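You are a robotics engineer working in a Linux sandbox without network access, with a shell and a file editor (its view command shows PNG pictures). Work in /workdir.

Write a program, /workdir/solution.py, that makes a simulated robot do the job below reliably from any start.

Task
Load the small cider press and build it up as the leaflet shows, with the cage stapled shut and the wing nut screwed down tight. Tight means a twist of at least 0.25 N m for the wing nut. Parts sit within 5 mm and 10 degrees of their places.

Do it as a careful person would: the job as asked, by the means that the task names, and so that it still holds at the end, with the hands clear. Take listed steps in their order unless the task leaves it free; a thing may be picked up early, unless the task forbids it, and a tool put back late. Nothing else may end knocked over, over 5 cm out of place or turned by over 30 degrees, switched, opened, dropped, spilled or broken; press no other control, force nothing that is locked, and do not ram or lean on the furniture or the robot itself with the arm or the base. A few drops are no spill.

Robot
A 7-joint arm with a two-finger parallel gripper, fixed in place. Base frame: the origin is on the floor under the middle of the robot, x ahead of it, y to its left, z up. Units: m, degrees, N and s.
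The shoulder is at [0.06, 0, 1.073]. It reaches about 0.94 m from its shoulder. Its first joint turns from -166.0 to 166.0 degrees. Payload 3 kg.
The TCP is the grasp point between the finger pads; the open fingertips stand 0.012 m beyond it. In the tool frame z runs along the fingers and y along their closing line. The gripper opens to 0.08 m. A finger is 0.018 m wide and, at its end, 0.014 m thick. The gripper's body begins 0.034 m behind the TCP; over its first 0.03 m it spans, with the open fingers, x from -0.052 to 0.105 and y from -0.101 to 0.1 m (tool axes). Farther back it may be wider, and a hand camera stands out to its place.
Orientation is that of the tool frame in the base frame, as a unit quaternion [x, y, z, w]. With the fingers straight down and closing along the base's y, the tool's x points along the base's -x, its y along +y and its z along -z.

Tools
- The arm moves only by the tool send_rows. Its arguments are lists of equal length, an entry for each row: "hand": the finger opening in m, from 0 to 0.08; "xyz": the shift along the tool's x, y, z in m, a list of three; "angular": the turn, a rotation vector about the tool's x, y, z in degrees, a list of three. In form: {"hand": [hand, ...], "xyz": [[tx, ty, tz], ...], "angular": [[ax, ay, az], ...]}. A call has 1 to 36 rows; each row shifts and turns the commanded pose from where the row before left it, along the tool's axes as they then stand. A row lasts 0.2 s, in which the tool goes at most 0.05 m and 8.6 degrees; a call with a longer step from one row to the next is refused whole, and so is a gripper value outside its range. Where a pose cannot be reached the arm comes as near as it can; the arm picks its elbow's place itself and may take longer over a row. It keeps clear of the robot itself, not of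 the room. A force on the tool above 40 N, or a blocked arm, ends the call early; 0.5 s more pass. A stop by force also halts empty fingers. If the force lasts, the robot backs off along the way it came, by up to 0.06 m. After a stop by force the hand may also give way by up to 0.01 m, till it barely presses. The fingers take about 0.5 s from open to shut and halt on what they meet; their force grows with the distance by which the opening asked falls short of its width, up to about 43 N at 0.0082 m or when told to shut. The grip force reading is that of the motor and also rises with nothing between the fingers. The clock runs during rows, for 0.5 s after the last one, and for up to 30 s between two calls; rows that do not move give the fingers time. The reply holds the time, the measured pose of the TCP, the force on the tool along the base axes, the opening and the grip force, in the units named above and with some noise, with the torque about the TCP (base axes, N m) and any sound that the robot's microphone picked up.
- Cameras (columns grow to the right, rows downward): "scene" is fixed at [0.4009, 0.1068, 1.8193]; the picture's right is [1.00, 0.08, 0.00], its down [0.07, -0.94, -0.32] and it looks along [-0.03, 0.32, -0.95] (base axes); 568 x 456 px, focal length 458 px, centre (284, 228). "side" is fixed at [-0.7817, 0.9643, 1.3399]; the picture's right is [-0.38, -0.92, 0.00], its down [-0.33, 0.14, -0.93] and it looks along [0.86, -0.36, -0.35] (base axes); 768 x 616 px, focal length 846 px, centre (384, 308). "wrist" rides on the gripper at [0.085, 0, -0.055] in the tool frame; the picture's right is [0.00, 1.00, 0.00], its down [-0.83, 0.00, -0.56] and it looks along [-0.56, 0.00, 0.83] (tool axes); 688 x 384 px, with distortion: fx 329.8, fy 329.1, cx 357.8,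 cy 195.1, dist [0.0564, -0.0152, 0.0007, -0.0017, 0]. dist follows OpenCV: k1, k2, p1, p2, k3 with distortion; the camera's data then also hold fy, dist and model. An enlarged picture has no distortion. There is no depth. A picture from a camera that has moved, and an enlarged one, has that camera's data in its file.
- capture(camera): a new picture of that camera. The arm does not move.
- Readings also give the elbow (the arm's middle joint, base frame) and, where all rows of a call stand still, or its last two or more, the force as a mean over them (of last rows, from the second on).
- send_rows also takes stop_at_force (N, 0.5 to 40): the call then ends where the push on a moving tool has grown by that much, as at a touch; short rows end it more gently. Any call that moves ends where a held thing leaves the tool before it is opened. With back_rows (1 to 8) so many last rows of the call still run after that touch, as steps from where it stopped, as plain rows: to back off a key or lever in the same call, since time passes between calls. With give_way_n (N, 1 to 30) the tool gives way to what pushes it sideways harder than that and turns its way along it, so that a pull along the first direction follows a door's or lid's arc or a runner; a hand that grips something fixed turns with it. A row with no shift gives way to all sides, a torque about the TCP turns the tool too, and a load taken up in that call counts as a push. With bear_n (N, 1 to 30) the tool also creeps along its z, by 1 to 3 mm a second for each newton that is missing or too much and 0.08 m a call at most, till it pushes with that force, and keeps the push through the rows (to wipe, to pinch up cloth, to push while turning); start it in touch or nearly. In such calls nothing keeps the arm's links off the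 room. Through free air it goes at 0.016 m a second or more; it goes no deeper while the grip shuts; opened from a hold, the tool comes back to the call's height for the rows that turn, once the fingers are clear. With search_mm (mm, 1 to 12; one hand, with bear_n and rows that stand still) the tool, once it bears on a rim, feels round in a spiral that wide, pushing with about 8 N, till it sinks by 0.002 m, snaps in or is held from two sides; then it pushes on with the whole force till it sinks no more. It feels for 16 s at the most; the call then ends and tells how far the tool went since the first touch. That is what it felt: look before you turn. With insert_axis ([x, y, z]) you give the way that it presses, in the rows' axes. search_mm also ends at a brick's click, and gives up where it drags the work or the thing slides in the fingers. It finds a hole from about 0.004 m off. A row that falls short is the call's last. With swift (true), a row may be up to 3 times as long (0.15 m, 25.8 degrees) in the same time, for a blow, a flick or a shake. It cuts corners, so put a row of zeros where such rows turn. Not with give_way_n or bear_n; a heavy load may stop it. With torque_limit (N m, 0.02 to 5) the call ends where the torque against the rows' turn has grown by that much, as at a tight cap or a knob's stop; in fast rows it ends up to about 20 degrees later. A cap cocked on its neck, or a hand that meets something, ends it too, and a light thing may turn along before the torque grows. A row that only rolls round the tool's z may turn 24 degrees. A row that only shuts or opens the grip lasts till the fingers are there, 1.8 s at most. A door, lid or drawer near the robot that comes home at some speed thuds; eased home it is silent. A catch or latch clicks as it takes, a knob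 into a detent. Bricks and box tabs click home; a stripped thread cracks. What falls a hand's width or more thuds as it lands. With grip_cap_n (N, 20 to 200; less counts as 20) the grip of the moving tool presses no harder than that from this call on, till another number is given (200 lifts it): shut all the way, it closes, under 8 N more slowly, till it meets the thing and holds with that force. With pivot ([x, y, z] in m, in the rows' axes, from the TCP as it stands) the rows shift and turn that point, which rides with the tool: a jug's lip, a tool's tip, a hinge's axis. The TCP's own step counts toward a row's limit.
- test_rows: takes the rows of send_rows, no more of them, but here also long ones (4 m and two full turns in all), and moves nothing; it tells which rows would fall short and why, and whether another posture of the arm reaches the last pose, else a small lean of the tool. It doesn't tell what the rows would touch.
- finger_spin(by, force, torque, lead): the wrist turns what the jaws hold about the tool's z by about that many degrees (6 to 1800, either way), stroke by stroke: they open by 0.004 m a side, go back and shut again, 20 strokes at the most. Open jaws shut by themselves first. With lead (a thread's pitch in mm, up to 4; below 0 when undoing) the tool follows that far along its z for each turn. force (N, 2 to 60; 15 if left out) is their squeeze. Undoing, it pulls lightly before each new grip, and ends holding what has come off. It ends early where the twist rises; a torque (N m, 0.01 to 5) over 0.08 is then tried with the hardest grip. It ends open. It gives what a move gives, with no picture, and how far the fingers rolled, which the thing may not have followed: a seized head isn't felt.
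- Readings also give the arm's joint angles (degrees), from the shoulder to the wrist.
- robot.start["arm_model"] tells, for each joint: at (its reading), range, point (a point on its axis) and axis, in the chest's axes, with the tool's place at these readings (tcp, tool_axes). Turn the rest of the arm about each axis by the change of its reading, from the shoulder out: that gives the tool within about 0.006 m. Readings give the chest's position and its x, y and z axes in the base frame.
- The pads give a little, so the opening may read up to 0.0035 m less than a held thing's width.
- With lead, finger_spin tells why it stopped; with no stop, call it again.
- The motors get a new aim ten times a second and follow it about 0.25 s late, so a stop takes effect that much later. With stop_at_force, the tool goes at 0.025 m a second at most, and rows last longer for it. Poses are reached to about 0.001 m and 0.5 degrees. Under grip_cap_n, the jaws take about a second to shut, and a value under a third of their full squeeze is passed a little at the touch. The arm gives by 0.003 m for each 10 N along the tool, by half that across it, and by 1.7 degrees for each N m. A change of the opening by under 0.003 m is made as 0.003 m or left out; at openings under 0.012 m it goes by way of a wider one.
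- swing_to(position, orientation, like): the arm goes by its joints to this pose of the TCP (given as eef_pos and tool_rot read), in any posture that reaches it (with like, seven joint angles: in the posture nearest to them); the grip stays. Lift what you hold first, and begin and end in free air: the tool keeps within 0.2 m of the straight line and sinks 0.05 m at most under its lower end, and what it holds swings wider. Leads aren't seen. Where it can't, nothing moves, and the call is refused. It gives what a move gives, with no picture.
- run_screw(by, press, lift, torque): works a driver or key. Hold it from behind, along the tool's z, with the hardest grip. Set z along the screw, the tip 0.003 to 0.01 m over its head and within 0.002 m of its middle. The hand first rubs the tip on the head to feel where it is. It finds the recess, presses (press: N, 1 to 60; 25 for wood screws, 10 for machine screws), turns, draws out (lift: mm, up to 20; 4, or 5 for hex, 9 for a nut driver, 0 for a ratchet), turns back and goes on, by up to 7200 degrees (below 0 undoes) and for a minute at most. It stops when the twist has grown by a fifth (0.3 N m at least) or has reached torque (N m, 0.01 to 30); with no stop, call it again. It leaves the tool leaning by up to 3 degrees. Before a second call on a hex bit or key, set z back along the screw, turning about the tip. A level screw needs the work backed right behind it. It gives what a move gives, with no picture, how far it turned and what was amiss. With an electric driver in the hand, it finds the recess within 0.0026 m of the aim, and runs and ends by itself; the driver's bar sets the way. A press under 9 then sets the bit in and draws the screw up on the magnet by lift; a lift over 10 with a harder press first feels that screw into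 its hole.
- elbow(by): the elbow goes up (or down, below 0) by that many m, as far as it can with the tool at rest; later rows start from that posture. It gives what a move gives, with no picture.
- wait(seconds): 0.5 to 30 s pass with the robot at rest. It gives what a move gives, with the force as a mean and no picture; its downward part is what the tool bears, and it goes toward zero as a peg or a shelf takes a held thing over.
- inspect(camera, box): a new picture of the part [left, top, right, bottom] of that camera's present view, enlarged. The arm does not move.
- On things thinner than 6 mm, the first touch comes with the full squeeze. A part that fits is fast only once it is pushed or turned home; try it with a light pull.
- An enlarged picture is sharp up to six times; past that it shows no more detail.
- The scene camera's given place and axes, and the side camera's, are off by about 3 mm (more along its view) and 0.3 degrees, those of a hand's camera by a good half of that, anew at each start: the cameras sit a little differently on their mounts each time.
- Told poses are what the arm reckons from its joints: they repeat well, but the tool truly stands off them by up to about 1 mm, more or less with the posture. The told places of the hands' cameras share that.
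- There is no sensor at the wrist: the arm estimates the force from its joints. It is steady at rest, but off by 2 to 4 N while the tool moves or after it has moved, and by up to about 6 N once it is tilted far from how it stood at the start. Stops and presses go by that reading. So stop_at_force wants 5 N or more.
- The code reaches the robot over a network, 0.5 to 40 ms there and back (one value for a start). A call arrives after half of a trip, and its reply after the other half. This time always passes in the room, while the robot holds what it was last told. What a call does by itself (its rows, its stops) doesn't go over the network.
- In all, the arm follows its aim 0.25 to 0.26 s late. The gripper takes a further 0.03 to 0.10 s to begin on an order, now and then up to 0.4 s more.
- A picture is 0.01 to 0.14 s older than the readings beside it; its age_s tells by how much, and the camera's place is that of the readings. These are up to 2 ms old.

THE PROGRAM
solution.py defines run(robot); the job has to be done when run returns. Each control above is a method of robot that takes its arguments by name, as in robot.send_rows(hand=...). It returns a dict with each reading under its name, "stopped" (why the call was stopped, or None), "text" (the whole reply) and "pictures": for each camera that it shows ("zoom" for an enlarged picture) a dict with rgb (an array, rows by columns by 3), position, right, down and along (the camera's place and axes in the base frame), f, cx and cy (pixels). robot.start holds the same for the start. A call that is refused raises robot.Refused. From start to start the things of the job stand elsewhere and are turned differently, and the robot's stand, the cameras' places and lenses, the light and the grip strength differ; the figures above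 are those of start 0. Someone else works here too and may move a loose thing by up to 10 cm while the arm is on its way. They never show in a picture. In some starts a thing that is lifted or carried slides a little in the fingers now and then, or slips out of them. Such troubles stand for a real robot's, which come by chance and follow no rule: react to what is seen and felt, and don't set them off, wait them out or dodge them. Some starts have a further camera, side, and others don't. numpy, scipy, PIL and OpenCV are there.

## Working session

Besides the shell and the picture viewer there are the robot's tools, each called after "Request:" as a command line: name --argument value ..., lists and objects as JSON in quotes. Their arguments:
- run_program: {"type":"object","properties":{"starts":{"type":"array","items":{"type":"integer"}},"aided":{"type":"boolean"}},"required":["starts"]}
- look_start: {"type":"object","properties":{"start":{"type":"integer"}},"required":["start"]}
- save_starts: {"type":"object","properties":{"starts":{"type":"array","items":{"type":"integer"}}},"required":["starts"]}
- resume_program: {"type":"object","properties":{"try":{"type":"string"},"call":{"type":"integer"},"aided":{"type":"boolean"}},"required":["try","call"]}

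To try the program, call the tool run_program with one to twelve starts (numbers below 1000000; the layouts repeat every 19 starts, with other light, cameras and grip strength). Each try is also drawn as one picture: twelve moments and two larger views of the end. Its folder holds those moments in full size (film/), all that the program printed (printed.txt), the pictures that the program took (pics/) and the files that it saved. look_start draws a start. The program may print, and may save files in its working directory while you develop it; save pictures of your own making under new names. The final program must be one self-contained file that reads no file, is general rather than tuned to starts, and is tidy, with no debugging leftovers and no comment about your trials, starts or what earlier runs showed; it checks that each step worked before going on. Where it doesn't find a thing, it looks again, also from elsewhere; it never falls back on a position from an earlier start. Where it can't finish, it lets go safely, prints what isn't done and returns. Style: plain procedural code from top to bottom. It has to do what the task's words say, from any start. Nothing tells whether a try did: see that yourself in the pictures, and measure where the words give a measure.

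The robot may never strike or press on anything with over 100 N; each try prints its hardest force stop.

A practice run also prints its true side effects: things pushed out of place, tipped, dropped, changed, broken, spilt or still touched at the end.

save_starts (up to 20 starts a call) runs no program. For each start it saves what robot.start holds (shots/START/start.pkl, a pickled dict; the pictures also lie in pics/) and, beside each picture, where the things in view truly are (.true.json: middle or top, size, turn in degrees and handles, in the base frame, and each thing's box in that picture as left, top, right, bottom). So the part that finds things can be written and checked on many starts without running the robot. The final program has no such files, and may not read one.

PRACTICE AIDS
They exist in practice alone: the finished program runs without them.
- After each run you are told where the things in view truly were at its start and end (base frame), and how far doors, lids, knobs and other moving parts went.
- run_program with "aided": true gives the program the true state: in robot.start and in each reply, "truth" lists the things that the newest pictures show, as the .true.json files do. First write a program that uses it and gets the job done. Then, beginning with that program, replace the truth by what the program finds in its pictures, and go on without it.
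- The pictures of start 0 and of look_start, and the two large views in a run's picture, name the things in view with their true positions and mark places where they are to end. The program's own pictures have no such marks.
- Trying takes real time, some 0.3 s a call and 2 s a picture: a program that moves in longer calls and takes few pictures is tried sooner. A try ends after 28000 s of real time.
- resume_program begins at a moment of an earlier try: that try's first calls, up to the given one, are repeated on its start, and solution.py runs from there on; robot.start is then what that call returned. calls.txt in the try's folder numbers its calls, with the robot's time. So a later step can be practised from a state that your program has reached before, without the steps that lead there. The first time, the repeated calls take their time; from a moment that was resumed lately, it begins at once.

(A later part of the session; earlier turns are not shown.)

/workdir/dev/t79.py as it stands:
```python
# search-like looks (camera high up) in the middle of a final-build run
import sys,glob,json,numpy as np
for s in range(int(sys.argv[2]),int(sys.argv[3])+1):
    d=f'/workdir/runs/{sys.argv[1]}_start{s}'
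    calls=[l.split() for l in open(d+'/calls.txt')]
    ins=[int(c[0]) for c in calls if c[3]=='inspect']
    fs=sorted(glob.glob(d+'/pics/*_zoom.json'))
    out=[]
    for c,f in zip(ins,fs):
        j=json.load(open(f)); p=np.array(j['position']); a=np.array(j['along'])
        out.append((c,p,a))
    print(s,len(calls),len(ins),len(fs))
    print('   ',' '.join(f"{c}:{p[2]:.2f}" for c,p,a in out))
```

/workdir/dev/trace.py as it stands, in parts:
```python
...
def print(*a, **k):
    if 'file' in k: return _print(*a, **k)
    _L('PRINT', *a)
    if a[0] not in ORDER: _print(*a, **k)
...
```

View /workdir/runs/084_start158/film.png

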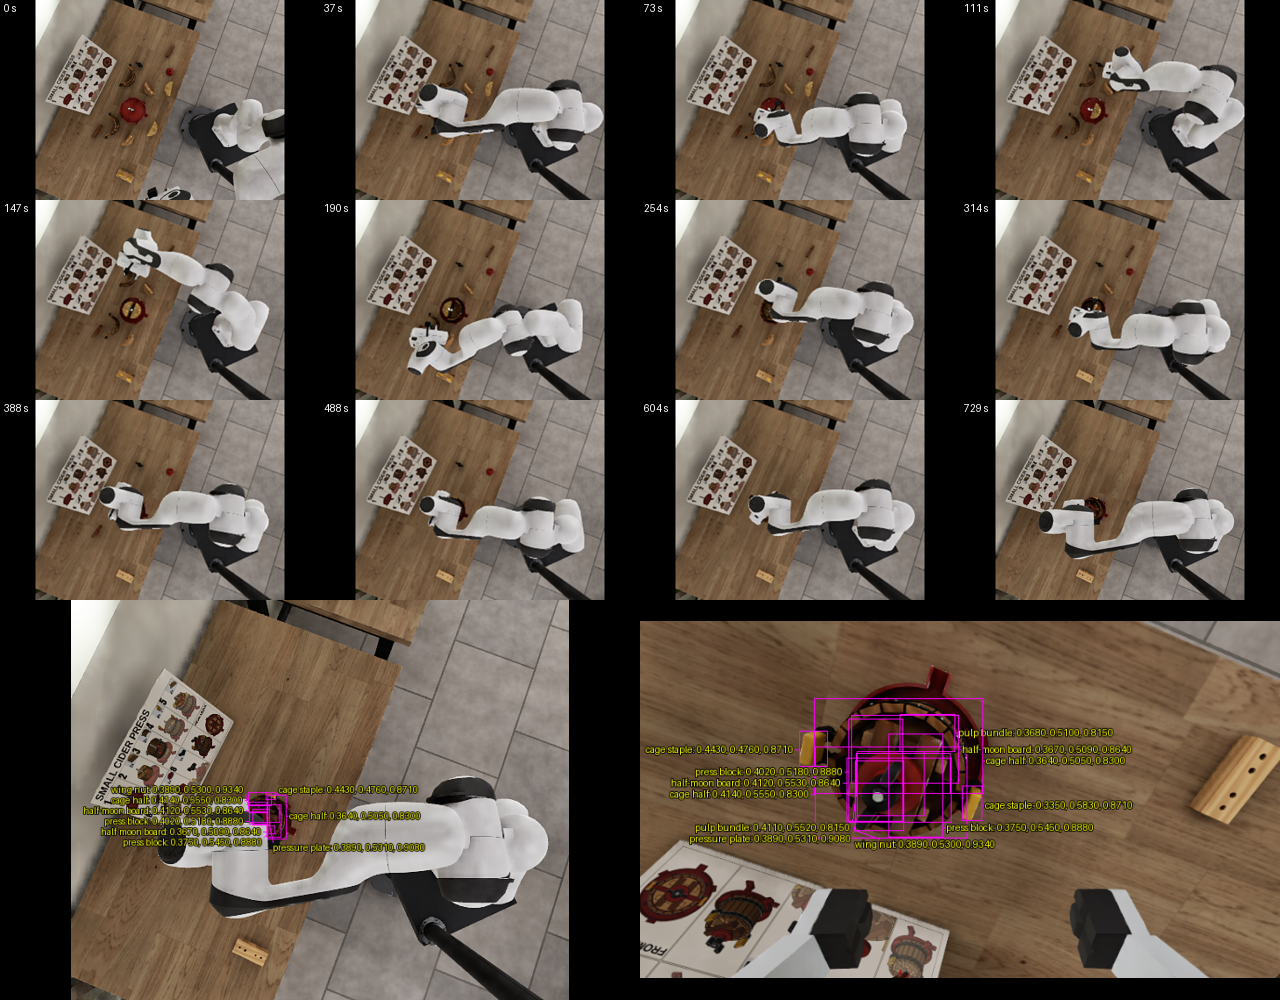

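```bash
cd /workdir && python3 dev/t79.py 084 147 158; cat dev/t80.py; cat runs/084_start158/printed.txt
```

```text
147 383 88 88
    6:1.91 7:1.91 8:1.91 9:1.91 10:1.91 11:1.91 12:1.91 13:1.91 14:1.91 21:1.13 23:1.13 25:1.13 28:0.94 30:0.90 36:0.91 38:0.94 45:0.98 49:0.94 51:0.90 55:0.91 57:0.95 63:0.99 66:1.00 68:0.95 74:0.96 76:0.99 84:1.04 90:0.87 92:0.83 96:0.84 98:0.87 106:0.92 109:0.92 111:0.88 117:0.88 121:0.98 128:1.02 133:0.92 135:0.88 140:0.88 142:0.98 149:1.02 153:0.92 155:0.88 159:0.88 161:1.00 168:1.00 176:1.03 179:0.92 181:0.88 187:0.88 189:1.00 196:1.03 200:0.88 202:0.84 206:0.85 210:0.97 216:1.02 219:0.88 221:0.84 227:0.85 229:0.97 236:1.02 241:0.90 243:0.86 247:0.86 251:1.05 257:1.06 262:0.88 264:0.84 269:0.84 271:1.02 282:1.00 289:1.00 296:1.00 303:1.00 310:1.00 317:1.00 324:0.99 331:0.99 337:0.99 344:0.99 351:0.99 358:0.99 365:0.99 376:0.99 380:1.15 382:1.15
148 380 87 87
    10:1.92 11:1.92 12:1.92 13:1.92 14:1.92 15:1.92 16:1.92 17:1.92 18:1.92 26:1.13 28:1.13 30:1.13 35:0.94 37:0.90 41:0.91 45:0.94 53:0.98 56:0.95 58:0.91 62:0.91 64:0.95 70:0.99 76:1.00 78:0.95 82:0.96 84:0.99 93:1.04 97:0.99 99:0.95 104:0.96 106:0.99 115:1.04 121:0.91 123:0.86 129:0.87 131:0.97 139:1.01 142:0.91 144:0.86 150:0.87 152:0.97 160:1.01 166:0.92 168:0.88 172:0.88 174:1.00 180:1.03 185:0.92 187:0.88 191:0.88 193:1.00 200:1.02 205:0.88 207:0.84 213:0.85 218:0.97 224:1.02 230:0.88 232:0.84 236:0.85 238:0.97 245:1.02 250:0.89 252:0.85 256:0.85 258:1.03 266:1.04 271:0.88 273:0.84 279:0.84 281:1.02 293:1.00 298:1.00 305:1.00 310:1.00 317:1.00 324:1.00 330:0.99 336:0.99 343:0.99 348:0.99 353:0.99 359:0.99 364:0.99 373:0.99 377:1.15 379:1.15
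149 471 103 103
    6:1.91 7:1.91 8:1.91 9:1.91 10:1.91 11:1.91 12:1.91 13:1.91 14:1.91 21:1.13 23:1.13 27:1.13 30:0.94 32:0.90 36:0.91 40:0.95 48:0.99 53:0.94 55:0.90 65:1.05 68:0.94 70:0.90 76:0.91 78:0.95 83:0.95 90:0.95 98:0.99 102:1.00 104:0.95 109:0.96 111:0.99 120:1.04 125:0.87 127:0.83 132:0.84 141:0.88 148:0.92 151:0.92 153:0.88 157:0.88 161:0.98 167:1.02 171:0.92 173:0.88 178:0.88 180:0.98 188:1.02 193:0.92 195:0.88 201:0.88 203:1.00 210:1.02 216:0.88 218:0.84 222:0.85 224:0.84 232:0.88 235:0.92 237:0.88 242:0.88 247:1.00 253:1.03 256:0.88 258:0.84 264:0.85 267:0.97 275:1.02 280:0.93 282:0.88 288:0.89 292:0.88 298:0.93 302:0.88 304:0.84 310:0.85 312:0.97 319:1.02 322:0.89 324:0.85 330:0.85 332:1.03 339:1.05 344:0.88 346:0.84 351:0.84 353:1.02 360:1.02 373:1.00 380:1.00 386:1.00 393:1.00 400:1.00 407:0.99 413:0.99 419:0.99 424:0.99 430:0.99 436:0.99 441:0.99 448:0.99 464:0.99 468:1.15 470:1.15
150 429 97 97
    7:1.93 8:1.93 9:1.93 10:1.93 11:1.93 12:1.93 13:1.93 14:1.93 15:1.93 21:1.13 23:1.13 27:1.13 30:0.94 32:0.90 37:0.91 39:0.95 46:0.98 49:0.94 51:0.90 57:0.91 62:0.95 69:0.99 74:1.00 76:0.95 82:0.96 84:0.99 93:1.04 96:0.90 98:0.86 102:0.86 108:1.07 111:0.95 113:0.91 118:0.91 120:0.90 127:0.95 130:0.99 132:0.95 136:0.96 141:0.99 148:1.04 151:0.91 153:0.86 158:0.87 162:0.97 168:1.01 174:0.91 176:0.86 180:0.87 182:0.97 189:1.01 194:0.92 196:0.88 202:0.88 207:1.00 214:1.03 217:0.93 219:0.88 225:0.89 227:1.01 233:1.03 238:0.88 242:0.90 244:0.85 250:0.86 252:0.98 259:1.03 266:0.90 268:0.85 274:0.86 278:0.98 284:1.03 289:0.89 291:0.85 297:0.85 299:1.03 307:1.05 310:0.87 312:0.83 318:0.83 322:1.01 332:1.00 339:1.00 346:1.00 352:1.00 358:1.00 365:0.99 372:1.00 377:0.99 382:0.99 388:0.99 395:0.99 403:0.99 410:0.99 422:0.99 426:1.15 428:1.15
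151 414 93 93
    9:2.20 10:2.20 11:2.20 12:2.20 13:2.20 14:2.20 15:2.20 16:2.20 17:2.20 24:1.13 26:1.13 30:1.13 33:0.94 35:0.90 41:0.91 43:0.94 51:0.98 57:0.94 59:0.90 63:0.91 68:0.95 74:0.98 79:1.00 81:0.95 86:0.96 88:1.00 95:1.04 100:0.94 102:0.89 106:0.90 109:0.89 115:0.94 118:0.99 120:0.95 126:0.96 128:0.99 136:1.04 142:0.91 144:0.86 150:0.87 152:0.97 159:1.01 162:0.91 164:0.86 170:0.87 175:0.97 181:1.01 184:0.92 186:0.88 192:0.88 196:1.00 202:1.02 205:0.92 207:0.88 213:0.88 215:1.00 221:1.00 229:1.03 235:0.90 237:0.85 242:0.86 244:0.98 251:1.03 256:0.90 258:0.85 263:0.86 267:0.98 273:1.03 277:0.89 279:0.85 285:0.85 287:1.03 294:1.04 299:0.89 301:0.85 307:0.86 309:1.03 324:1.00 329:1.00 336:1.00 343:1.00 348:1.00 353:1.00 360:0.99 367:0.99 372:0.99 379:0.99 384:0.99 390:0.99 397:0.99 407:0.99 411:1.15 413:1.15
152 433 98 98
    6:1.86 7:1.86 8:1.86 9:1.86 10:1.86 11:1.86 12:1.86 13:1.86 14:1.86 21:1.13 23:1.13 25:1.13 30:0.94 32:0.90 38:0.91 40:0.95 47:0.99 52:0.94 54:0.90 58:0.91 63:0.95 69:0.98 72:1.00 74:0.95 80:0.96 82:0.99 91:1.04 97:0.95 99:0.91 104:0.91 111:0.90 117:0.95 122:0.99 124:0.95 129:0.96 134:0.99 142:1.04 148:0.91 150:0.86 156:0.87 159:0.97 165:1.01 168:0.92 170:0.88 176:0.88 180:0.98 186:1.02 189:0.92 191:0.88 196:0.88 198:1.00 204:1.03 209:0.94 211:0.90 216:0.91 218:0.90 224:0.94 230:0.92 232:0.88 236:0.88 242:1.00 248:1.02 253:0.88 255:0.84 259:0.85 263:0.97 269:1.02 272:0.90 276:0.90 278:0.86 282:0.86 284:0.99 291:1.03 296:0.89 298:0.84 303:0.85 305:1.03 313:1.04 319:0.88 321:0.84 325:0.84 329:1.02 341:1.00 348:1.00 354:1.00 359:1.00 366:1.00 371:1.00 377:0.99 384:0.99 390:0.99 397:0.99 403:0.99 408:0.99 414:0.99 426:0.99 430:1.15 432:1.15
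153 387 88 88
    8:1.91 9:1.91 10:1.91 11:1.91 12:1.91 13:1.91 14:1.91 15:1.91 16:1.91 25:1.13 27:1.13 29:1.13 32:0.94 34:0.90 40:0.91 44:0.95 52:0.98 55:0.94 57:0.90 62:0.91 64:0.94 71:0.99 74:1.00 76:0.95 81:0.96 83:0.99 91:1.04 98:0.87 100:0.83 105:0.84 107:0.88 116:0.92 119:0.91 121:0.86 126:0.87 130:0.97 136:1.01 139:0.92 141:0.88 147:0.88 151:0.98 157:1.02 162:0.92 167:0.92 169:0.88 174:0.88 176:1.00 183:1.03 186:0.92 188:0.88 194:0.88 196:1.00 204:1.02 207:0.89 213:0.88 215:0.84 220:0.85 222:0.97 230:1.02 233:0.90 235:0.85 240:0.86 245:0.98 251:1.03 254:0.90 256:0.86 260:0.86 262:1.04 270:1.06 273:0.89 275:0.85 281:0.86 283:1.03 294:1.00 299:1.00 306:1.00 313:1.00 320:1.00 327:1.00 334:0.99 339:0.99 346:0.99 353:0.99 360:0.99 367:0.99 380:0.99 384:1.15 386:1.15
154 523 115 115
    5:1.92 6:1.92 7:1.92 8:1.92 9:1.92 10:1.92 11:1.92 12:1.92 13:1.92 20:1.13 22:1.13 24:1.13 27:0.94 29:0.90 34:0.91 40:1.05 44:0.94 46:0.90 50:0.90 62:1.05 65:0.94 67:0.90 73:0.91 77:0.95 85:0.99 88:0.88 90:0.84 98:1.02 102:0.97 107:0.97 110:0.88 112:0.84 120:1.02 124:0.97 129:0.97 132:0.88 134:0.84 140:1.02 145:0.97 150:0.97 153:0.88 155:0.84 161:0.84 172:0.88 179:0.93 184:1.00 186:0.96 192:0.96 194:1.00 202:1.04 209:0.95 211:0.91 217:0.91 219:0.90 227:0.95 233:0.99 235:0.95 240:0.96 242:0.99 250:1.04 255:0.91 257:0.86 261:0.87 263:0.97 271:1.01 274:0.95 276:0.91 282:0.91 284:1.01 292:1.05 295:0.92 297:0.88 302:0.88 304:1.00 311:1.02 316:0.92 318:0.88 324:0.88 326:1.00 334:1.03 341:0.90 343:0.86 349:0.86 351:0.99 359:1.03 363:0.91 365:0.86 371:0.87 375:0.99 381:1.04 387:0.89 389:0.84 393:0.85 397:1.03 405:1.04 408:0.89 410:0.85 416:0.86 418:1.04 430:1.00 436:1.00 443:1.00 449:1.00 454:1.00 459:1.00 464:0.99 470:0.99 477:0.99 483:0.99 489:0.99 496:0.99 504:0.99 516:0.99 520:1.15 522:1.15
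155 394 88 88
    11:1.92 12:1.92 13:1.92 14:1.92 15:1.92 16:1.92 17:1.92 18:1.92 19:1.92 28:1.13 30:1.13 32:1.13 35:0.94 39:0.94 41:0.90 47:0.91 51:0.95 59:0.98 62:0.95 64:0.91 70:0.91 72:0.95 79:1.00 82:1.00 84:0.95 89:0.96 91:1.00 99:1.04 104:0.99 106:0.95 110:0.96 112:0.99 121:1.04 128:0.91 130:0.86 136:0.87 140:0.97 148:1.01 151:0.92 153:0.88 158:0.88 160:0.98 166:1.02 169:0.92 171:0.88 176:0.88 178:1.00 186:1.03 189:0.92 191:0.88 197:0.88 199:1.00 206:1.03 212:0.88 214:0.84 220:0.85 224:0.97 231:1.02 236:0.88 238:0.84 243:0.85 248:0.97 254:1.02 259:0.89 261:0.85 265:0.85 267:1.03 275:1.04 280:0.88 282:0.84 288:0.84 290:1.02 301:1.00 306:1.00 311:1.00 317:1.00 324:1.00 329:1.00 335:0.99 341:0.99 348:0.99 354:0.99 359:0.99 366:0.99 374:0.99 387:0.99 391:1.15 393:1.15
156 397 88 88
    7:1.94 8:1.94 9:1.94 10:1.94 11:1.94 12:1.94 13:1.94 14:1.94 15:1.94 17:1.13 25:1.13 27:1.13 33:0.94 35:0.90 41:0.91 43:0.95 51:0.99 54:0.95 56:0.91 60:0.91 62:0.95 70:0.99 73:1.00 75:0.96 81:0.96 83:1.00 92:1.04 97:0.99 99:0.95 105:0.96 109:0.99 116:1.04 121:0.91 123:0.86 129:0.87 131:0.97 139:1.01 142:0.92 144:0.88 150:0.88 154:0.98 160:1.02 165:0.92 167:0.88 171:0.88 173:1.00 181:1.02 189:0.87 191:0.83 197:0.83 199:0.95 205:0.95 212:0.97 215:0.90 217:0.85 223:0.86 227:0.98 233:1.03 236:0.90 238:0.85 244:0.86 246:0.98 253:1.03 257:0.89 259:0.85 265:0.85 267:1.03 275:1.04 281:0.88 283:0.84 289:0.84 291:1.02 302:1.00 307:1.00 314:1.00 321:1.00 328:1.00 335:1.00 340:1.00 347:0.99 353:0.99 360:0.99 366:0.99 373:0.99 379:0.99 390:0.99 394:1.15 396:1.15
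157 486 119 119
    5:1.84 6:1.84 7:1.84 8:1.84 9:1.84 10:1.84 11:1.84 12:1.84 13:1.84 22:1.13 24:1.13 26:1.13 31:1.84 32:1.84 33:1.84 34:1.84 35:1.84 36:1.84 37:1.84 38:1.84 39:1.84 46:1.02 48:1.02 50:1.02 52:1.02 54:1.02 56:0.99 58:1.02 63:0.94 65:0.90 71:0.91 75:0.94 81:0.99 84:0.94 86:0.90 91:0.91 93:0.94 99:0.99 102:1.00 104:0.95 109:0.96 111:0.99 120:1.04 126:0.95 128:0.91 133:0.91 135:0.90 143:0.95 152:1.00 154:0.95 158:0.96 160:0.99 167:1.04 173:0.91 175:0.86 182:0.91 184:0.86 188:0.87 190:0.97 198:1.01 201:0.92 205:0.92 207:0.88 214:0.89 218:0.91 220:0.86 226:0.87 230:0.97 236:1.01 240:0.92 242:0.88 246:0.88 248:1.00 254:1.02 259:0.90 261:0.85 267:0.86 269:0.85 275:0.90 279:0.92 281:0.88 286:0.88 288:1.00 296:1.02 299:0.90 301:0.85 307:0.86 309:0.98 317:1.03 322:0.90 324:0.86 329:0.86 331:0.98 338:1.03 344:0.92 346:0.88 352:0.88 357:1.07 365:1.08 372:0.88 374:0.84 380:0.84 382:1.02 393:1.00 399:1.00 404:1.00 410:1.00 416:1.00 423:1.00 430:0.99 437:0.99 443:0.99 450:0.99 456:0.99 461:0.99 469:0.99 479:0.99 483:1.15 485:1.15
158 451 98 98
    9:1.93 10:1.93 11:1.93 12:1.93 13:1.93 14:1.93 15:1.93 16:1.93 17:1.93 26:1.13 28:1.13 32:1.13 35:0.94 37:0.90 42:0.91 44:0.95 52:0.98 55:0.94 57:0.90 62:0.89 64:0.85 69:0.86 72:0.90 78:0.94 83:1.00 85:0.96 91:0.96 93:1.00 101:1.04 107:0.99 109:0.95 114:0.96 117:0.99 126:1.04 129:0.90 131:0.86 137:0.87 139:0.97 146:1.01 150:0.92 152:0.88 158:0.88 160:0.98 168:1.02 171:0.92 173:0.88 178:0.88 180:1.00 188:1.02 194:0.92 196:0.88 200:0.88 202:1.00 208:1.02 213:0.88 215:0.84 221:0.85 226:0.97 234:1.02 247:0.93 249:0.88 253:0.89 261:0.89 268:0.89 275:0.89 283:0.94 287:0.88 289:0.84 294:0.85 298:0.97 304:1.02 309:0.90 311:0.86 317:0.90 319:0.86 325:0.86 329:1.05 335:1.06 340:0.88 342:0.84 346:0.84 348:1.02 359:1.00 366:1.00 371:1.00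 376:1.00 382:1.00 389:1.00 395:0.99 400:0.99 407:0.99 413:0.99 418:0.99 426:0.99 433:0.99 444:0.99 448:1.15 450:1.15
# t80.py RUN_start:call,call ... : small contact sheet of chosen pictures of final-build runs
import sys,glob,json,cv2,numpy as np
ims=[]
for a in sys.argv[1:]:
    r,cs=a.split(':'); d='/workdir/runs/'+r
    calls=[l.split() for l in open(d+'/calls.txt')]
    m=dict(zip([int(c[0]) for c in calls if c[3]=='inspect'],sorted(glob.glob(d+'/pics/*_zoom.png'))))
    for c in map(int,cs.split(',')):
        im=cv2.resize(cv2.imread(m[c]),(360,202),interpolation=cv2.INTER_AREA)
        cv2.putText(im,f"{r[-3:]} {c}",(4,16),0,0.55,(0,255,255),2); ims.append(im)
while len(ims)%4: ims.append(ims[0]*0)
cv2.imwrite('/workdir/a.png',np.vstack([np.hstack(ims[i:i+4]) for i in range(0,len(ims),4)]))
The press is built up and the wing nut is tight.
```

```bash
cd /workdir && python3 dev/t80.py 084_start158:57,62,64,69,72,78,234,247,249,253,261,268,275,283,287,304 && sed -n 255,285p runs/084_start158/calls.txt | tr '\n' ';'
```

```text
255 437.8 s swing_to;256 438.6 s swing_to;257 439.8 s swing_to;258 440.7 s swing_to;259 441.7 s swing_to;260 444.7 s send_rows;261 444.7 s inspect;262 446.2 s send_rows;263 447.1 s send_rows;264 448.0 s send_rows;265 449.3 s send_rows;266 450.6 s send_rows;267 451.4 s send_rows;268 451.5 s inspect;269 453.0 s send_rows;270 453.9 s send_rows;271 454.8 s send_rows;272 456.1 s send_rows;273 457.2 s send_rows;274 458.0 s send_rows;275 458.0 s inspect;276 459.8 s send_rows;277 460.7 s send_rows;278 461.6 s send_rows;279 462.9 s send_rows;280 464.1 s send_rows;281 465.6 s send_rows;282 466.7 s send_rows;283 466.7 s inspect;284 473.5 s send_rows;285 474.4 s swing_to;
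```

View /workdir/a.png

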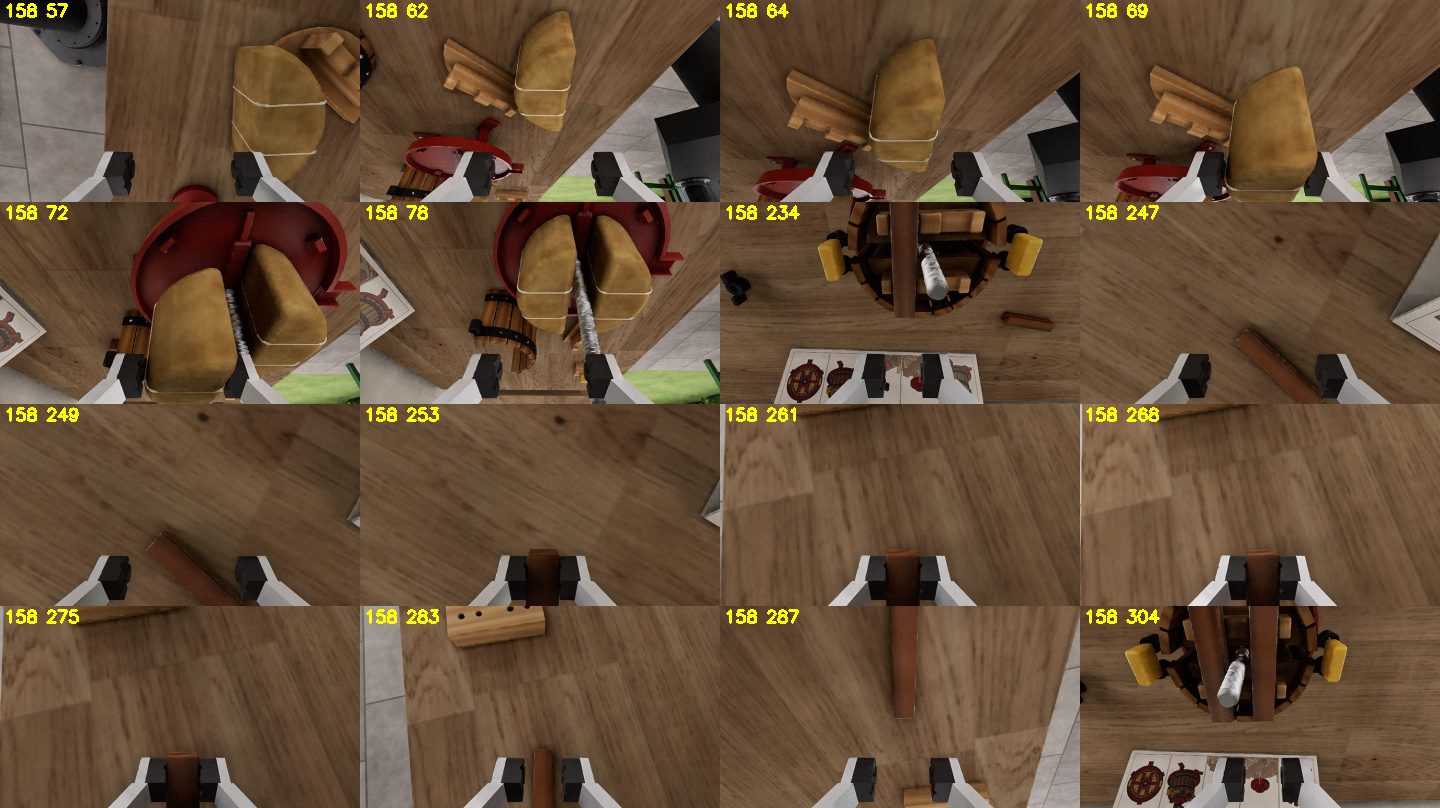

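```bash
cd /workdir && cat dev/say.py && cp dev/say.py solution.py
```

```text
def run(robot):
    print(robot.start['text'])
```

Request:
resume_program --try "084_start158" --call 246

```text
start 158: the program ran to its end; ended at 410 s after 0 calls; force stops 0; side effects: none; picture: runs/085_start158/film.png
truly, at the start (base frame, m): pulp bundle middle [0.218, 0.456, 0.771], turned 129.0 degrees; cage half middle [0.345, 0.686, 0.786], turned 149.0 degrees; cage staple middle [-0.001, 0.723, 0.767], turned -49.0 degrees; half-moon board middle [0.217, 0.636, 0.758], turned 117.0 degrees; press block middle [0.358, 0.808, 0.75], turned 32.0 degrees; pulp bundle middle [0.43, 0.258, 0.771], turned -36.0 degrees; cage half middle [0.6, 0.467, 0.786], turned 132.0 degrees; cage staple middle [0.041, 0.76, 0.767], turned -49.0 degrees; half-moon board middle [0.481, 0.384, 0.758], turned 15.0 degrees; press block middle [0.675, 0.131, 0.75], turned -145.0 degrees; pressure plate middle [0.539, 0.193, 0.75], turned -136.0 degrees; wing nut middle [0.67, 0.37, 0.755], turned -142.0 degrees
truly, at the end (base frame, m): pulp bundle middle [0.368, 0.51, 0.815], turned 135.0 degrees; cage half middle [0.414, 0.555, 0.83], turned -45.0 degrees; cage staple middle [0.335, 0.583, 0.871], turned -46.0 degrees; half-moon board middle [0.367, 0.509, 0.864], turned 135.0 degrees; press block middle [0.358, 0.808, 0.75], turned 32.0 degrees; pulp bundle middle [0.411, 0.552, 0.815], turned -45.0 degrees; cage half middle [0.364, 0.505, 0.83], turned 135.0 degrees; cage staple middle [0.443, 0.476, 0.871], turned -45.0 degrees; half-moon board middle [0.412, 0.553, 0.864], turned -45.0 degrees; press block middle [0.402, 0.518, 0.888], turned -46.0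 degrees; pressure plate middle [0.539, 0.193, 0.75], turned -136.0 degrees; wing nut middle [0.67, 0.37, 0.755], turned -142.0 degrees; staple block middle [0.019, 0.741, 0.753], turned -48.0 degrees; leaflet middle [0.695, 0.725, 0.873], turned -49.0 degrees
time_s: 409.5
eef_pos: [0.3485, 0.8279, 0.8298]
tool_rot: [0.755, 0.569, 0.261, -0.196]
force: [0.1, -0.2, -0.2]
mean force: [0.16, -0.13, -0.2]
moment: [-0.04, -0.12, 0.15]
grip_width: 0.0635
gripper_force: 0.1
joint angles: [70.2, 69.5, 1.2, 57.9, 4.1, 14.6, -187.2]
elbow: [0.1679, 0.3061, 1.1062]
joints allow a turn about the tool's z of: [330.0, -40.0]
chest position: [-0.0001, 0.0, 1.073]
chest axes: [[1.0, 0.0, 0.0], [0.0, 1.0, 0.0], [0.0, 0.0, 1.0]]
```

Request:
resume_program --try "084_start158" --call 283

```text
start 158: the program ran to its end; ended at 465 s after 0 calls; force stops 0; side effects: none; picture: runs/086_start158/film.png
truly, at the start (base frame, m): pulp bundle middle [0.218, 0.456, 0.771], turned 129.0 degrees; cage half middle [0.345, 0.686, 0.786], turned 149.0 degrees; cage staple middle [-0.001, 0.723, 0.767], turned -49.0 degrees; half-moon board middle [0.217, 0.636, 0.758], turned 117.0 degrees; press block middle [0.358, 0.808, 0.75], turned 32.0 degrees; pulp bundle middle [0.43, 0.258, 0.771], turned -36.0 degrees; cage half middle [0.6, 0.467, 0.786], turned 132.0 degrees; cage staple middle [0.041, 0.76, 0.767], turned -49.0 degrees; half-moon board middle [0.481, 0.384, 0.758], turned 15.0 degrees; press block middle [0.675, 0.131, 0.75], turned -145.0 degrees; pressure plate middle [0.539, 0.193, 0.75], turned -136.0 degrees; wing nut middle [0.67, 0.37, 0.755], turned -142.0 degrees
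truly, at the end (base frame, m): cage half middle [0.414, 0.555, 0.83], turned -45.0 degrees; cage staple middle [0.335, 0.583, 0.871], turned -46.0 degrees; half-moon board middle [0.367, 0.509, 0.864], turned 135.0 degrees; press block middle [0.232, 0.668, 0.75], turned -169.0 degrees; pulp bundle middle [0.411, 0.552, 0.815], turned -45.0 degrees; cage half middle [0.364, 0.505, 0.83], turned 135.0 degrees; cage staple middle [0.443, 0.476, 0.871], turned -45.0 degrees; half-moon board middle [0.412, 0.553, 0.864], turned -45.0 degrees; press block middle [0.402, 0.518, 0.888], turned -46.0 degrees; pressure plate middle [0.539, 0.193, 0.75], turned -136.0 degrees; wing nut middle [0.67, 0.37, 0.755], turned -142.0 degrees; staple block middle [0.019, 0.741, 0.753], turned -48.0 degrees
1.01 times; it has an f, cx and cy of its own
```

Request:
resume_program --try "084_start158" --call 356

```text
start 158: the program ran to its end; ended at 580 s after 0 calls; force stops 1, the hardest at 40 N; side effects: none; picture: runs/087_start158/film.png
truly, at the start (base frame, m): pulp bundle middle [0.218, 0.456, 0.771], turned 129.0 degrees; cage half middle [0.345, 0.686, 0.786], turned 149.0 degrees; cage staple middle [-0.001, 0.723, 0.767], turned -49.0 degrees; half-moon board middle [0.217, 0.636, 0.758], turned 117.0 degrees; press block middle [0.358, 0.808, 0.75], turned 32.0 degrees; pulp bundle middle [0.43, 0.258, 0.771], turned -36.0 degrees; cage half middle [0.6, 0.467, 0.786], turned 132.0 degrees; cage staple middle [0.041, 0.76, 0.767], turned -49.0 degrees; half-moon board middle [0.481, 0.384, 0.758], turned 15.0 degrees; press block middle [0.675, 0.131, 0.75], turned -145.0 degrees; pressure plate middle [0.539, 0.193, 0.75], turned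 -136.0 degrees; wing nut middle [0.67, 0.37, 0.755], turned -142.0 degrees
truly, at the end (base frame, m): pulp bundle middle [0.368, 0.51, 0.815], turned 135.0 degrees; cage half middle [0.414, 0.555, 0.83], turned -45.0 degrees; cage staple middle [0.335, 0.583, 0.871], turned -46.0 degrees; half-moon board middle [0.367, 0.509, 0.864], turned 135.0 degrees; press block middle [0.232, 0.668, 0.75], turned -169.0 degrees; pulp bundle middle [0.412, 0.552, 0.815], turned -45.0 degrees; cage half middle [0.364, 0.505, 0.83], turned 135.0 degrees; cage staple middle [0.443, 0.476, 0.871], turned -45.0 degrees; half-moon board middle [0.414, 0.552, 0.864], turned -46.0 degrees; press block middle [0.404, 0.518, 0.888], turned -48.0 degrees; pressure plate middle [0.389, 0.531, 0.908], turned -121.0 degrees; wing nut middle [0.389, 0.53, 0.944], turned -135.0 degrees; leaflet middle [0.695, 0.725, 0.873], turned -49.0 degrees
time_s: 579.9
eef_pos: [0.3892, 0.531, 0.9939]
tool_rot: [0.783, -0.622, 0.002, -0.001]
force: [0.4, -0.2, 1.1]
mean force: [0.44, -0.23, 1.09]
moment: [-0.03, 0.07, 0.04]
grip_width: 0.0677
gripper_force: 0.1
joint angles: [57.5, 17.4, 0.9, 107.0, -0.5, 55.5, -44.6]
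elbow: [0.1519, 0.1471, 1.3502]
joints allow a turn about the tool's z of: [170.0, -170.0]
chest position: [-0.0001, 0.0, 1.073]
chest axes: [[1.0, 0.0, 0.0], [0.0, 1.0, 0.0], [0.0, 0.0, 1.0]]
stops so far: 1, the hardest at 40 N
```

```bash
cd /workdir && python3 - <<'EOF'
c=[l.split() for l in open('runs/084_start158/calls.txt')]
print(' '.join(f"{x[0]}:{x[3][:2]}{float(x[1])-float(p[1]):.1f}" for p,x in zip(c[280:],c[281:])))
EOF
```

```text
282:se1.1 283:in0.0 284:se6.8 285:sw0.9 286:se0.9 287:in0.0 288:se2.6 289:in0.0 290:se1.8 291:se0.9 292:se1.0 293:se1.9 294:in0.0 295:se4.2 296:sw1.0 297:sw0.9 298:in0.0 299:se1.3 300:se1.5 301:se1.0 302:se1.5 303:se1.1 304:in0.0 305:se7.3 306:sw1.0 307:sw0.9 308:se0.9 309:in0.0 310:se2.7 311:in0.0 312:se2.2 313:se1.5 314:se1.1 315:se5.6 316:se0.7 317:in0.0 318:se2.7 319:in0.0 320:se1.9 321:se0.9 322:se0.9 323:se1.5 324:se1.9 325:in0.0 326:se5.0 327:sw1.0 328:sw0.9 329:in0.0 330:se1.4 331:se5.2 332:se1.2 333:se1.5 334:se1.1 335:in0.0 336:se6.2 337:sw1.0 338:sw1.0 339:se0.9 340:in0.0 341:se2.7 342:in0.0 343:se1.9 344:se0.9 345:se1.9 346:in0.0 347:se4.9 348:in0.0 349:se1.4 350:se0.9 351:se2.3 352:se1.0 353:se1.5 354:se1.1 355:se4.0 356:se0.9 357:se2.5 358:se0.7 359:in0.0 360:se2.0 361:se0.9 362:se0.9 363:se1.1 364:se2.7 365:se0.9 366:in0.1 367:se2.7 368:se1.0 369:se2.9 370:se0.9 371:in0.0 372:se2.8 373:se0.9 374:se2.9 375:se1.8 376:in0.0 377:se2.8 378:se0.9 379:se1.1 380:se3.0 381:se1.3 382:in0.0 383:se2.8 384:se0.9 385:se0.9 386:se1.1 387:se3.0 388:se1.8 389:in0.0 390:se2.8 391:se0.9 392:se1.1 393:se2.9 394:se1.8 395:in0.1 396:se2.7 397:se1.1 398:se2.9 399:se1.9 400:in0.0 401:se2.8 402:se0.9 403:se0.9 404:se1.1 405:se2.9 406:se1.8 407:in0.1 408:se2.7 409:se1.0 410:se1.1 411:se2.9 412:se1.3 413:in0.0 414:se2.8 415:se1.1 416:se2.9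 417:se1.3 418:in0.1 419:se2.8 420:se0.9 421:se0.9 422:se1.1 423:se7.7 424:se0.7 425:se1.4 426:in0.0 427:se2.8 428:se0.9 429:se0.9 430:se1.2 431:se7.7 432:se1.3 433:in0.0 434:se2.8 435:se0.9 436:se0.9 437:se1.1 438:se2.2 439:se1.1 440:se1.1 441:se1.1 442:se1.2 443:se0.9 444:in0.0 445:se1.8 446:se1.1 447:se4.0 448:in0.0 449:se2.4 450:in0.0 451:se1.8
```

Request:
resume_program --try "084_start158" --call 312

```text
start 158: the program ran to its end; ended at 509 s after 0 calls; force stops 0; side effects: tp plate is still touched; picture: runs/088_start158/film.png
truly, at the start (base frame, m): pulp bundle middle [0.218, 0.456, 0.771], turned 129.0 degrees; cage half middle [0.345, 0.686, 0.786], turned 149.0 degrees; cage staple middle [-0.001, 0.723, 0.767], turned -49.0 degrees; half-moon board middle [0.217, 0.636, 0.758], turned 117.0 degrees; press block middle [0.358, 0.808, 0.75], turned 32.0 degrees; pulp bundle middle [0.43, 0.258, 0.771], turned -36.0 degrees; cage half middle [0.6, 0.467, 0.786], turned 132.0 degrees; cage staple middle [0.041, 0.76, 0.767], turned -49.0 degrees; half-moon board middle [0.481, 0.384, 0.758], turned 15.0 degrees; press block middle [0.675, 0.131, 0.75], turned -145.0 degrees; pressure plate middle [0.539, 0.193, 0.75], turned -136.0 degrees; wing nut middle [0.67, 0.37, 0.755], turned -142.0 degrees
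truly, at the end (base frame, m): cage half middle [0.414, 0.555, 0.83], turned -45.0 degrees; cage staple middle [0.335, 0.583, 0.871], turned -46.0 degrees; half-moon board middle [0.367, 0.509, 0.864], turned 135.0 degrees; press block middle [0.232, 0.668, 0.75], turned -169.0 degrees; pulp bundle middle [0.412, 0.552, 0.815], turned -45.0 degrees; cage half middle [0.364, 0.505, 0.83], turned 135.0 degrees; cage staple middle [0.443, 0.476, 0.871], turned -45.0 degrees; half-moon board middle [0.414, 0.552, 0.864], turned -46.0 degrees; press block middle [0.404, 0.518, 0.888], turned -48.0 degrees; pressure plate middle [0.539, 0.193, 0.75], turned -136.0 degrees; wing nut middle [0.67, 0.37, 0.755], turned -142.0 degrees
time_s: 509.0
eef_pos: [0.5402, 0.1935, 0.763]
tool_rot: [0.001, 0.997, 0.0, -0.078]
force: [-0.4, -1.9, 0.6]
moment: [0.2, -0.14, 0.03]
grip_width: 0.042
gripper_force: 0.1
joint angles: [21.7, 31.1, -0.1, 125.7, 6.4, 31.7, 16.0]
elbow: [0.277, 0.086, 1.3011]
joints allow a turn about the tool's z of: [140.0, -270.0]
chest position: [-0.0001, 0.0, 1.073]
chest axes: [[1.0, 0.0, 0.0], [0.0, 1.0, 0.0], [0.0, 0.0, 1.0]]
```

```bash
cd /workdir && python3 dev/t80.py 084_start158:309,311,317,319,325,329,335,340
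```

```text
(no output)
```

View /workdir/a.png

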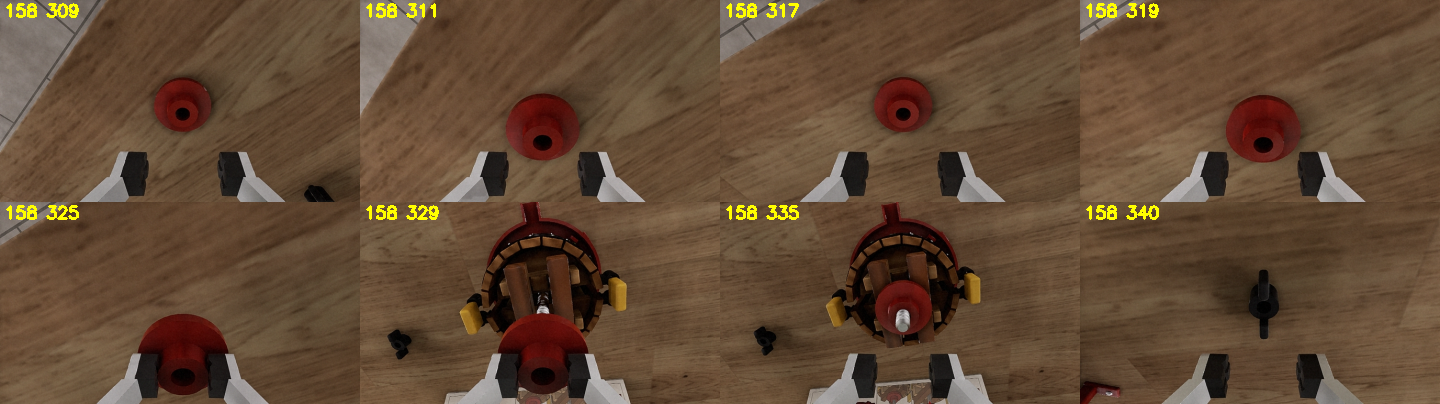

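Request:
resume_program --try "084_start158" --call 314

```text
start 158: the program ran to its end; ended at 512 s after 0 calls; force stops 0; side effects: none; picture: runs/089_start158/film.png
truly, at the start (base frame, m): pulp bundle middle [0.218, 0.456, 0.771], turned 129.0 degrees; cage half middle [0.345, 0.686, 0.786], turned 149.0 degrees; cage staple middle [-0.001, 0.723, 0.767], turned -49.0 degrees; half-moon board middle [0.217, 0.636, 0.758], turned 117.0 degrees; press block middle [0.358, 0.808, 0.75], turned 32.0 degrees; pulp bundle middle [0.43, 0.258, 0.771], turned -36.0 degrees; cage half middle [0.6, 0.467, 0.786], turned 132.0 degrees; cage staple middle [0.041, 0.76, 0.767], turned -49.0 degrees; half-moon board middle [0.481, 0.384, 0.758], turned 15.0 degrees; press block middle [0.675, 0.131, 0.75], turned -145.0 degrees; pressure plate middle [0.539, 0.193, 0.75], turned -136.0 degrees; wing nut middle [0.67, 0.37, 0.755], turned -142.0 degrees
truly, at the end (base frame, m): cage half middle [0.414, 0.555, 0.83], turned -45.0 degrees; cage staple middle [0.335, 0.583, 0.871], turned -46.0 degrees; half-moon board middle [0.367, 0.509, 0.864], turned 135.0 degrees; press block middle [0.232, 0.668, 0.75], turned -169.0 degrees; pulp bundle middle [0.412, 0.552, 0.815], turned -45.0 degrees; cage half middle [0.364, 0.505, 0.83], turned 135.0 degrees; cage staple middle [0.443, 0.476, 0.871], turned -45.0 degrees; half-moon board middle [0.414, 0.552, 0.864], turned -46.0 degrees; press block middle [0.404, 0.518, 0.888], turned -48.0 degrees; pressure plate middle [0.539, 0.193, 0.75], turned -136.0 degrees; wing nut middle [0.67, 0.37, 0.755], turned -142.0 degrees
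time_s: 511.7
eef_pos: [0.5397, 0.1935, 0.8304]
tool_rot: [0.001, 0.997, 0.0, -0.078]
force: [-0.9, -1.4, -1.1]
moment: [0.14, -0.05, 0.03]
grip_width: 0.042
gripper_force: 0.1
joint angles: [22.0, 21.7, -0.6, 127.7, 5.5, 39.1, 17.0]
elbow: [0.24, 0.072, 1.3361]
joints allow a turn about the tool's z of: [140.0, -270.0]
chest position: [-0.0001, 0.0, 1.073]
chest axes: [[1.0, 0.0, 0.0], [0.0, 1.0, 0.0], [0.0, 0.0, 1.0]]
```

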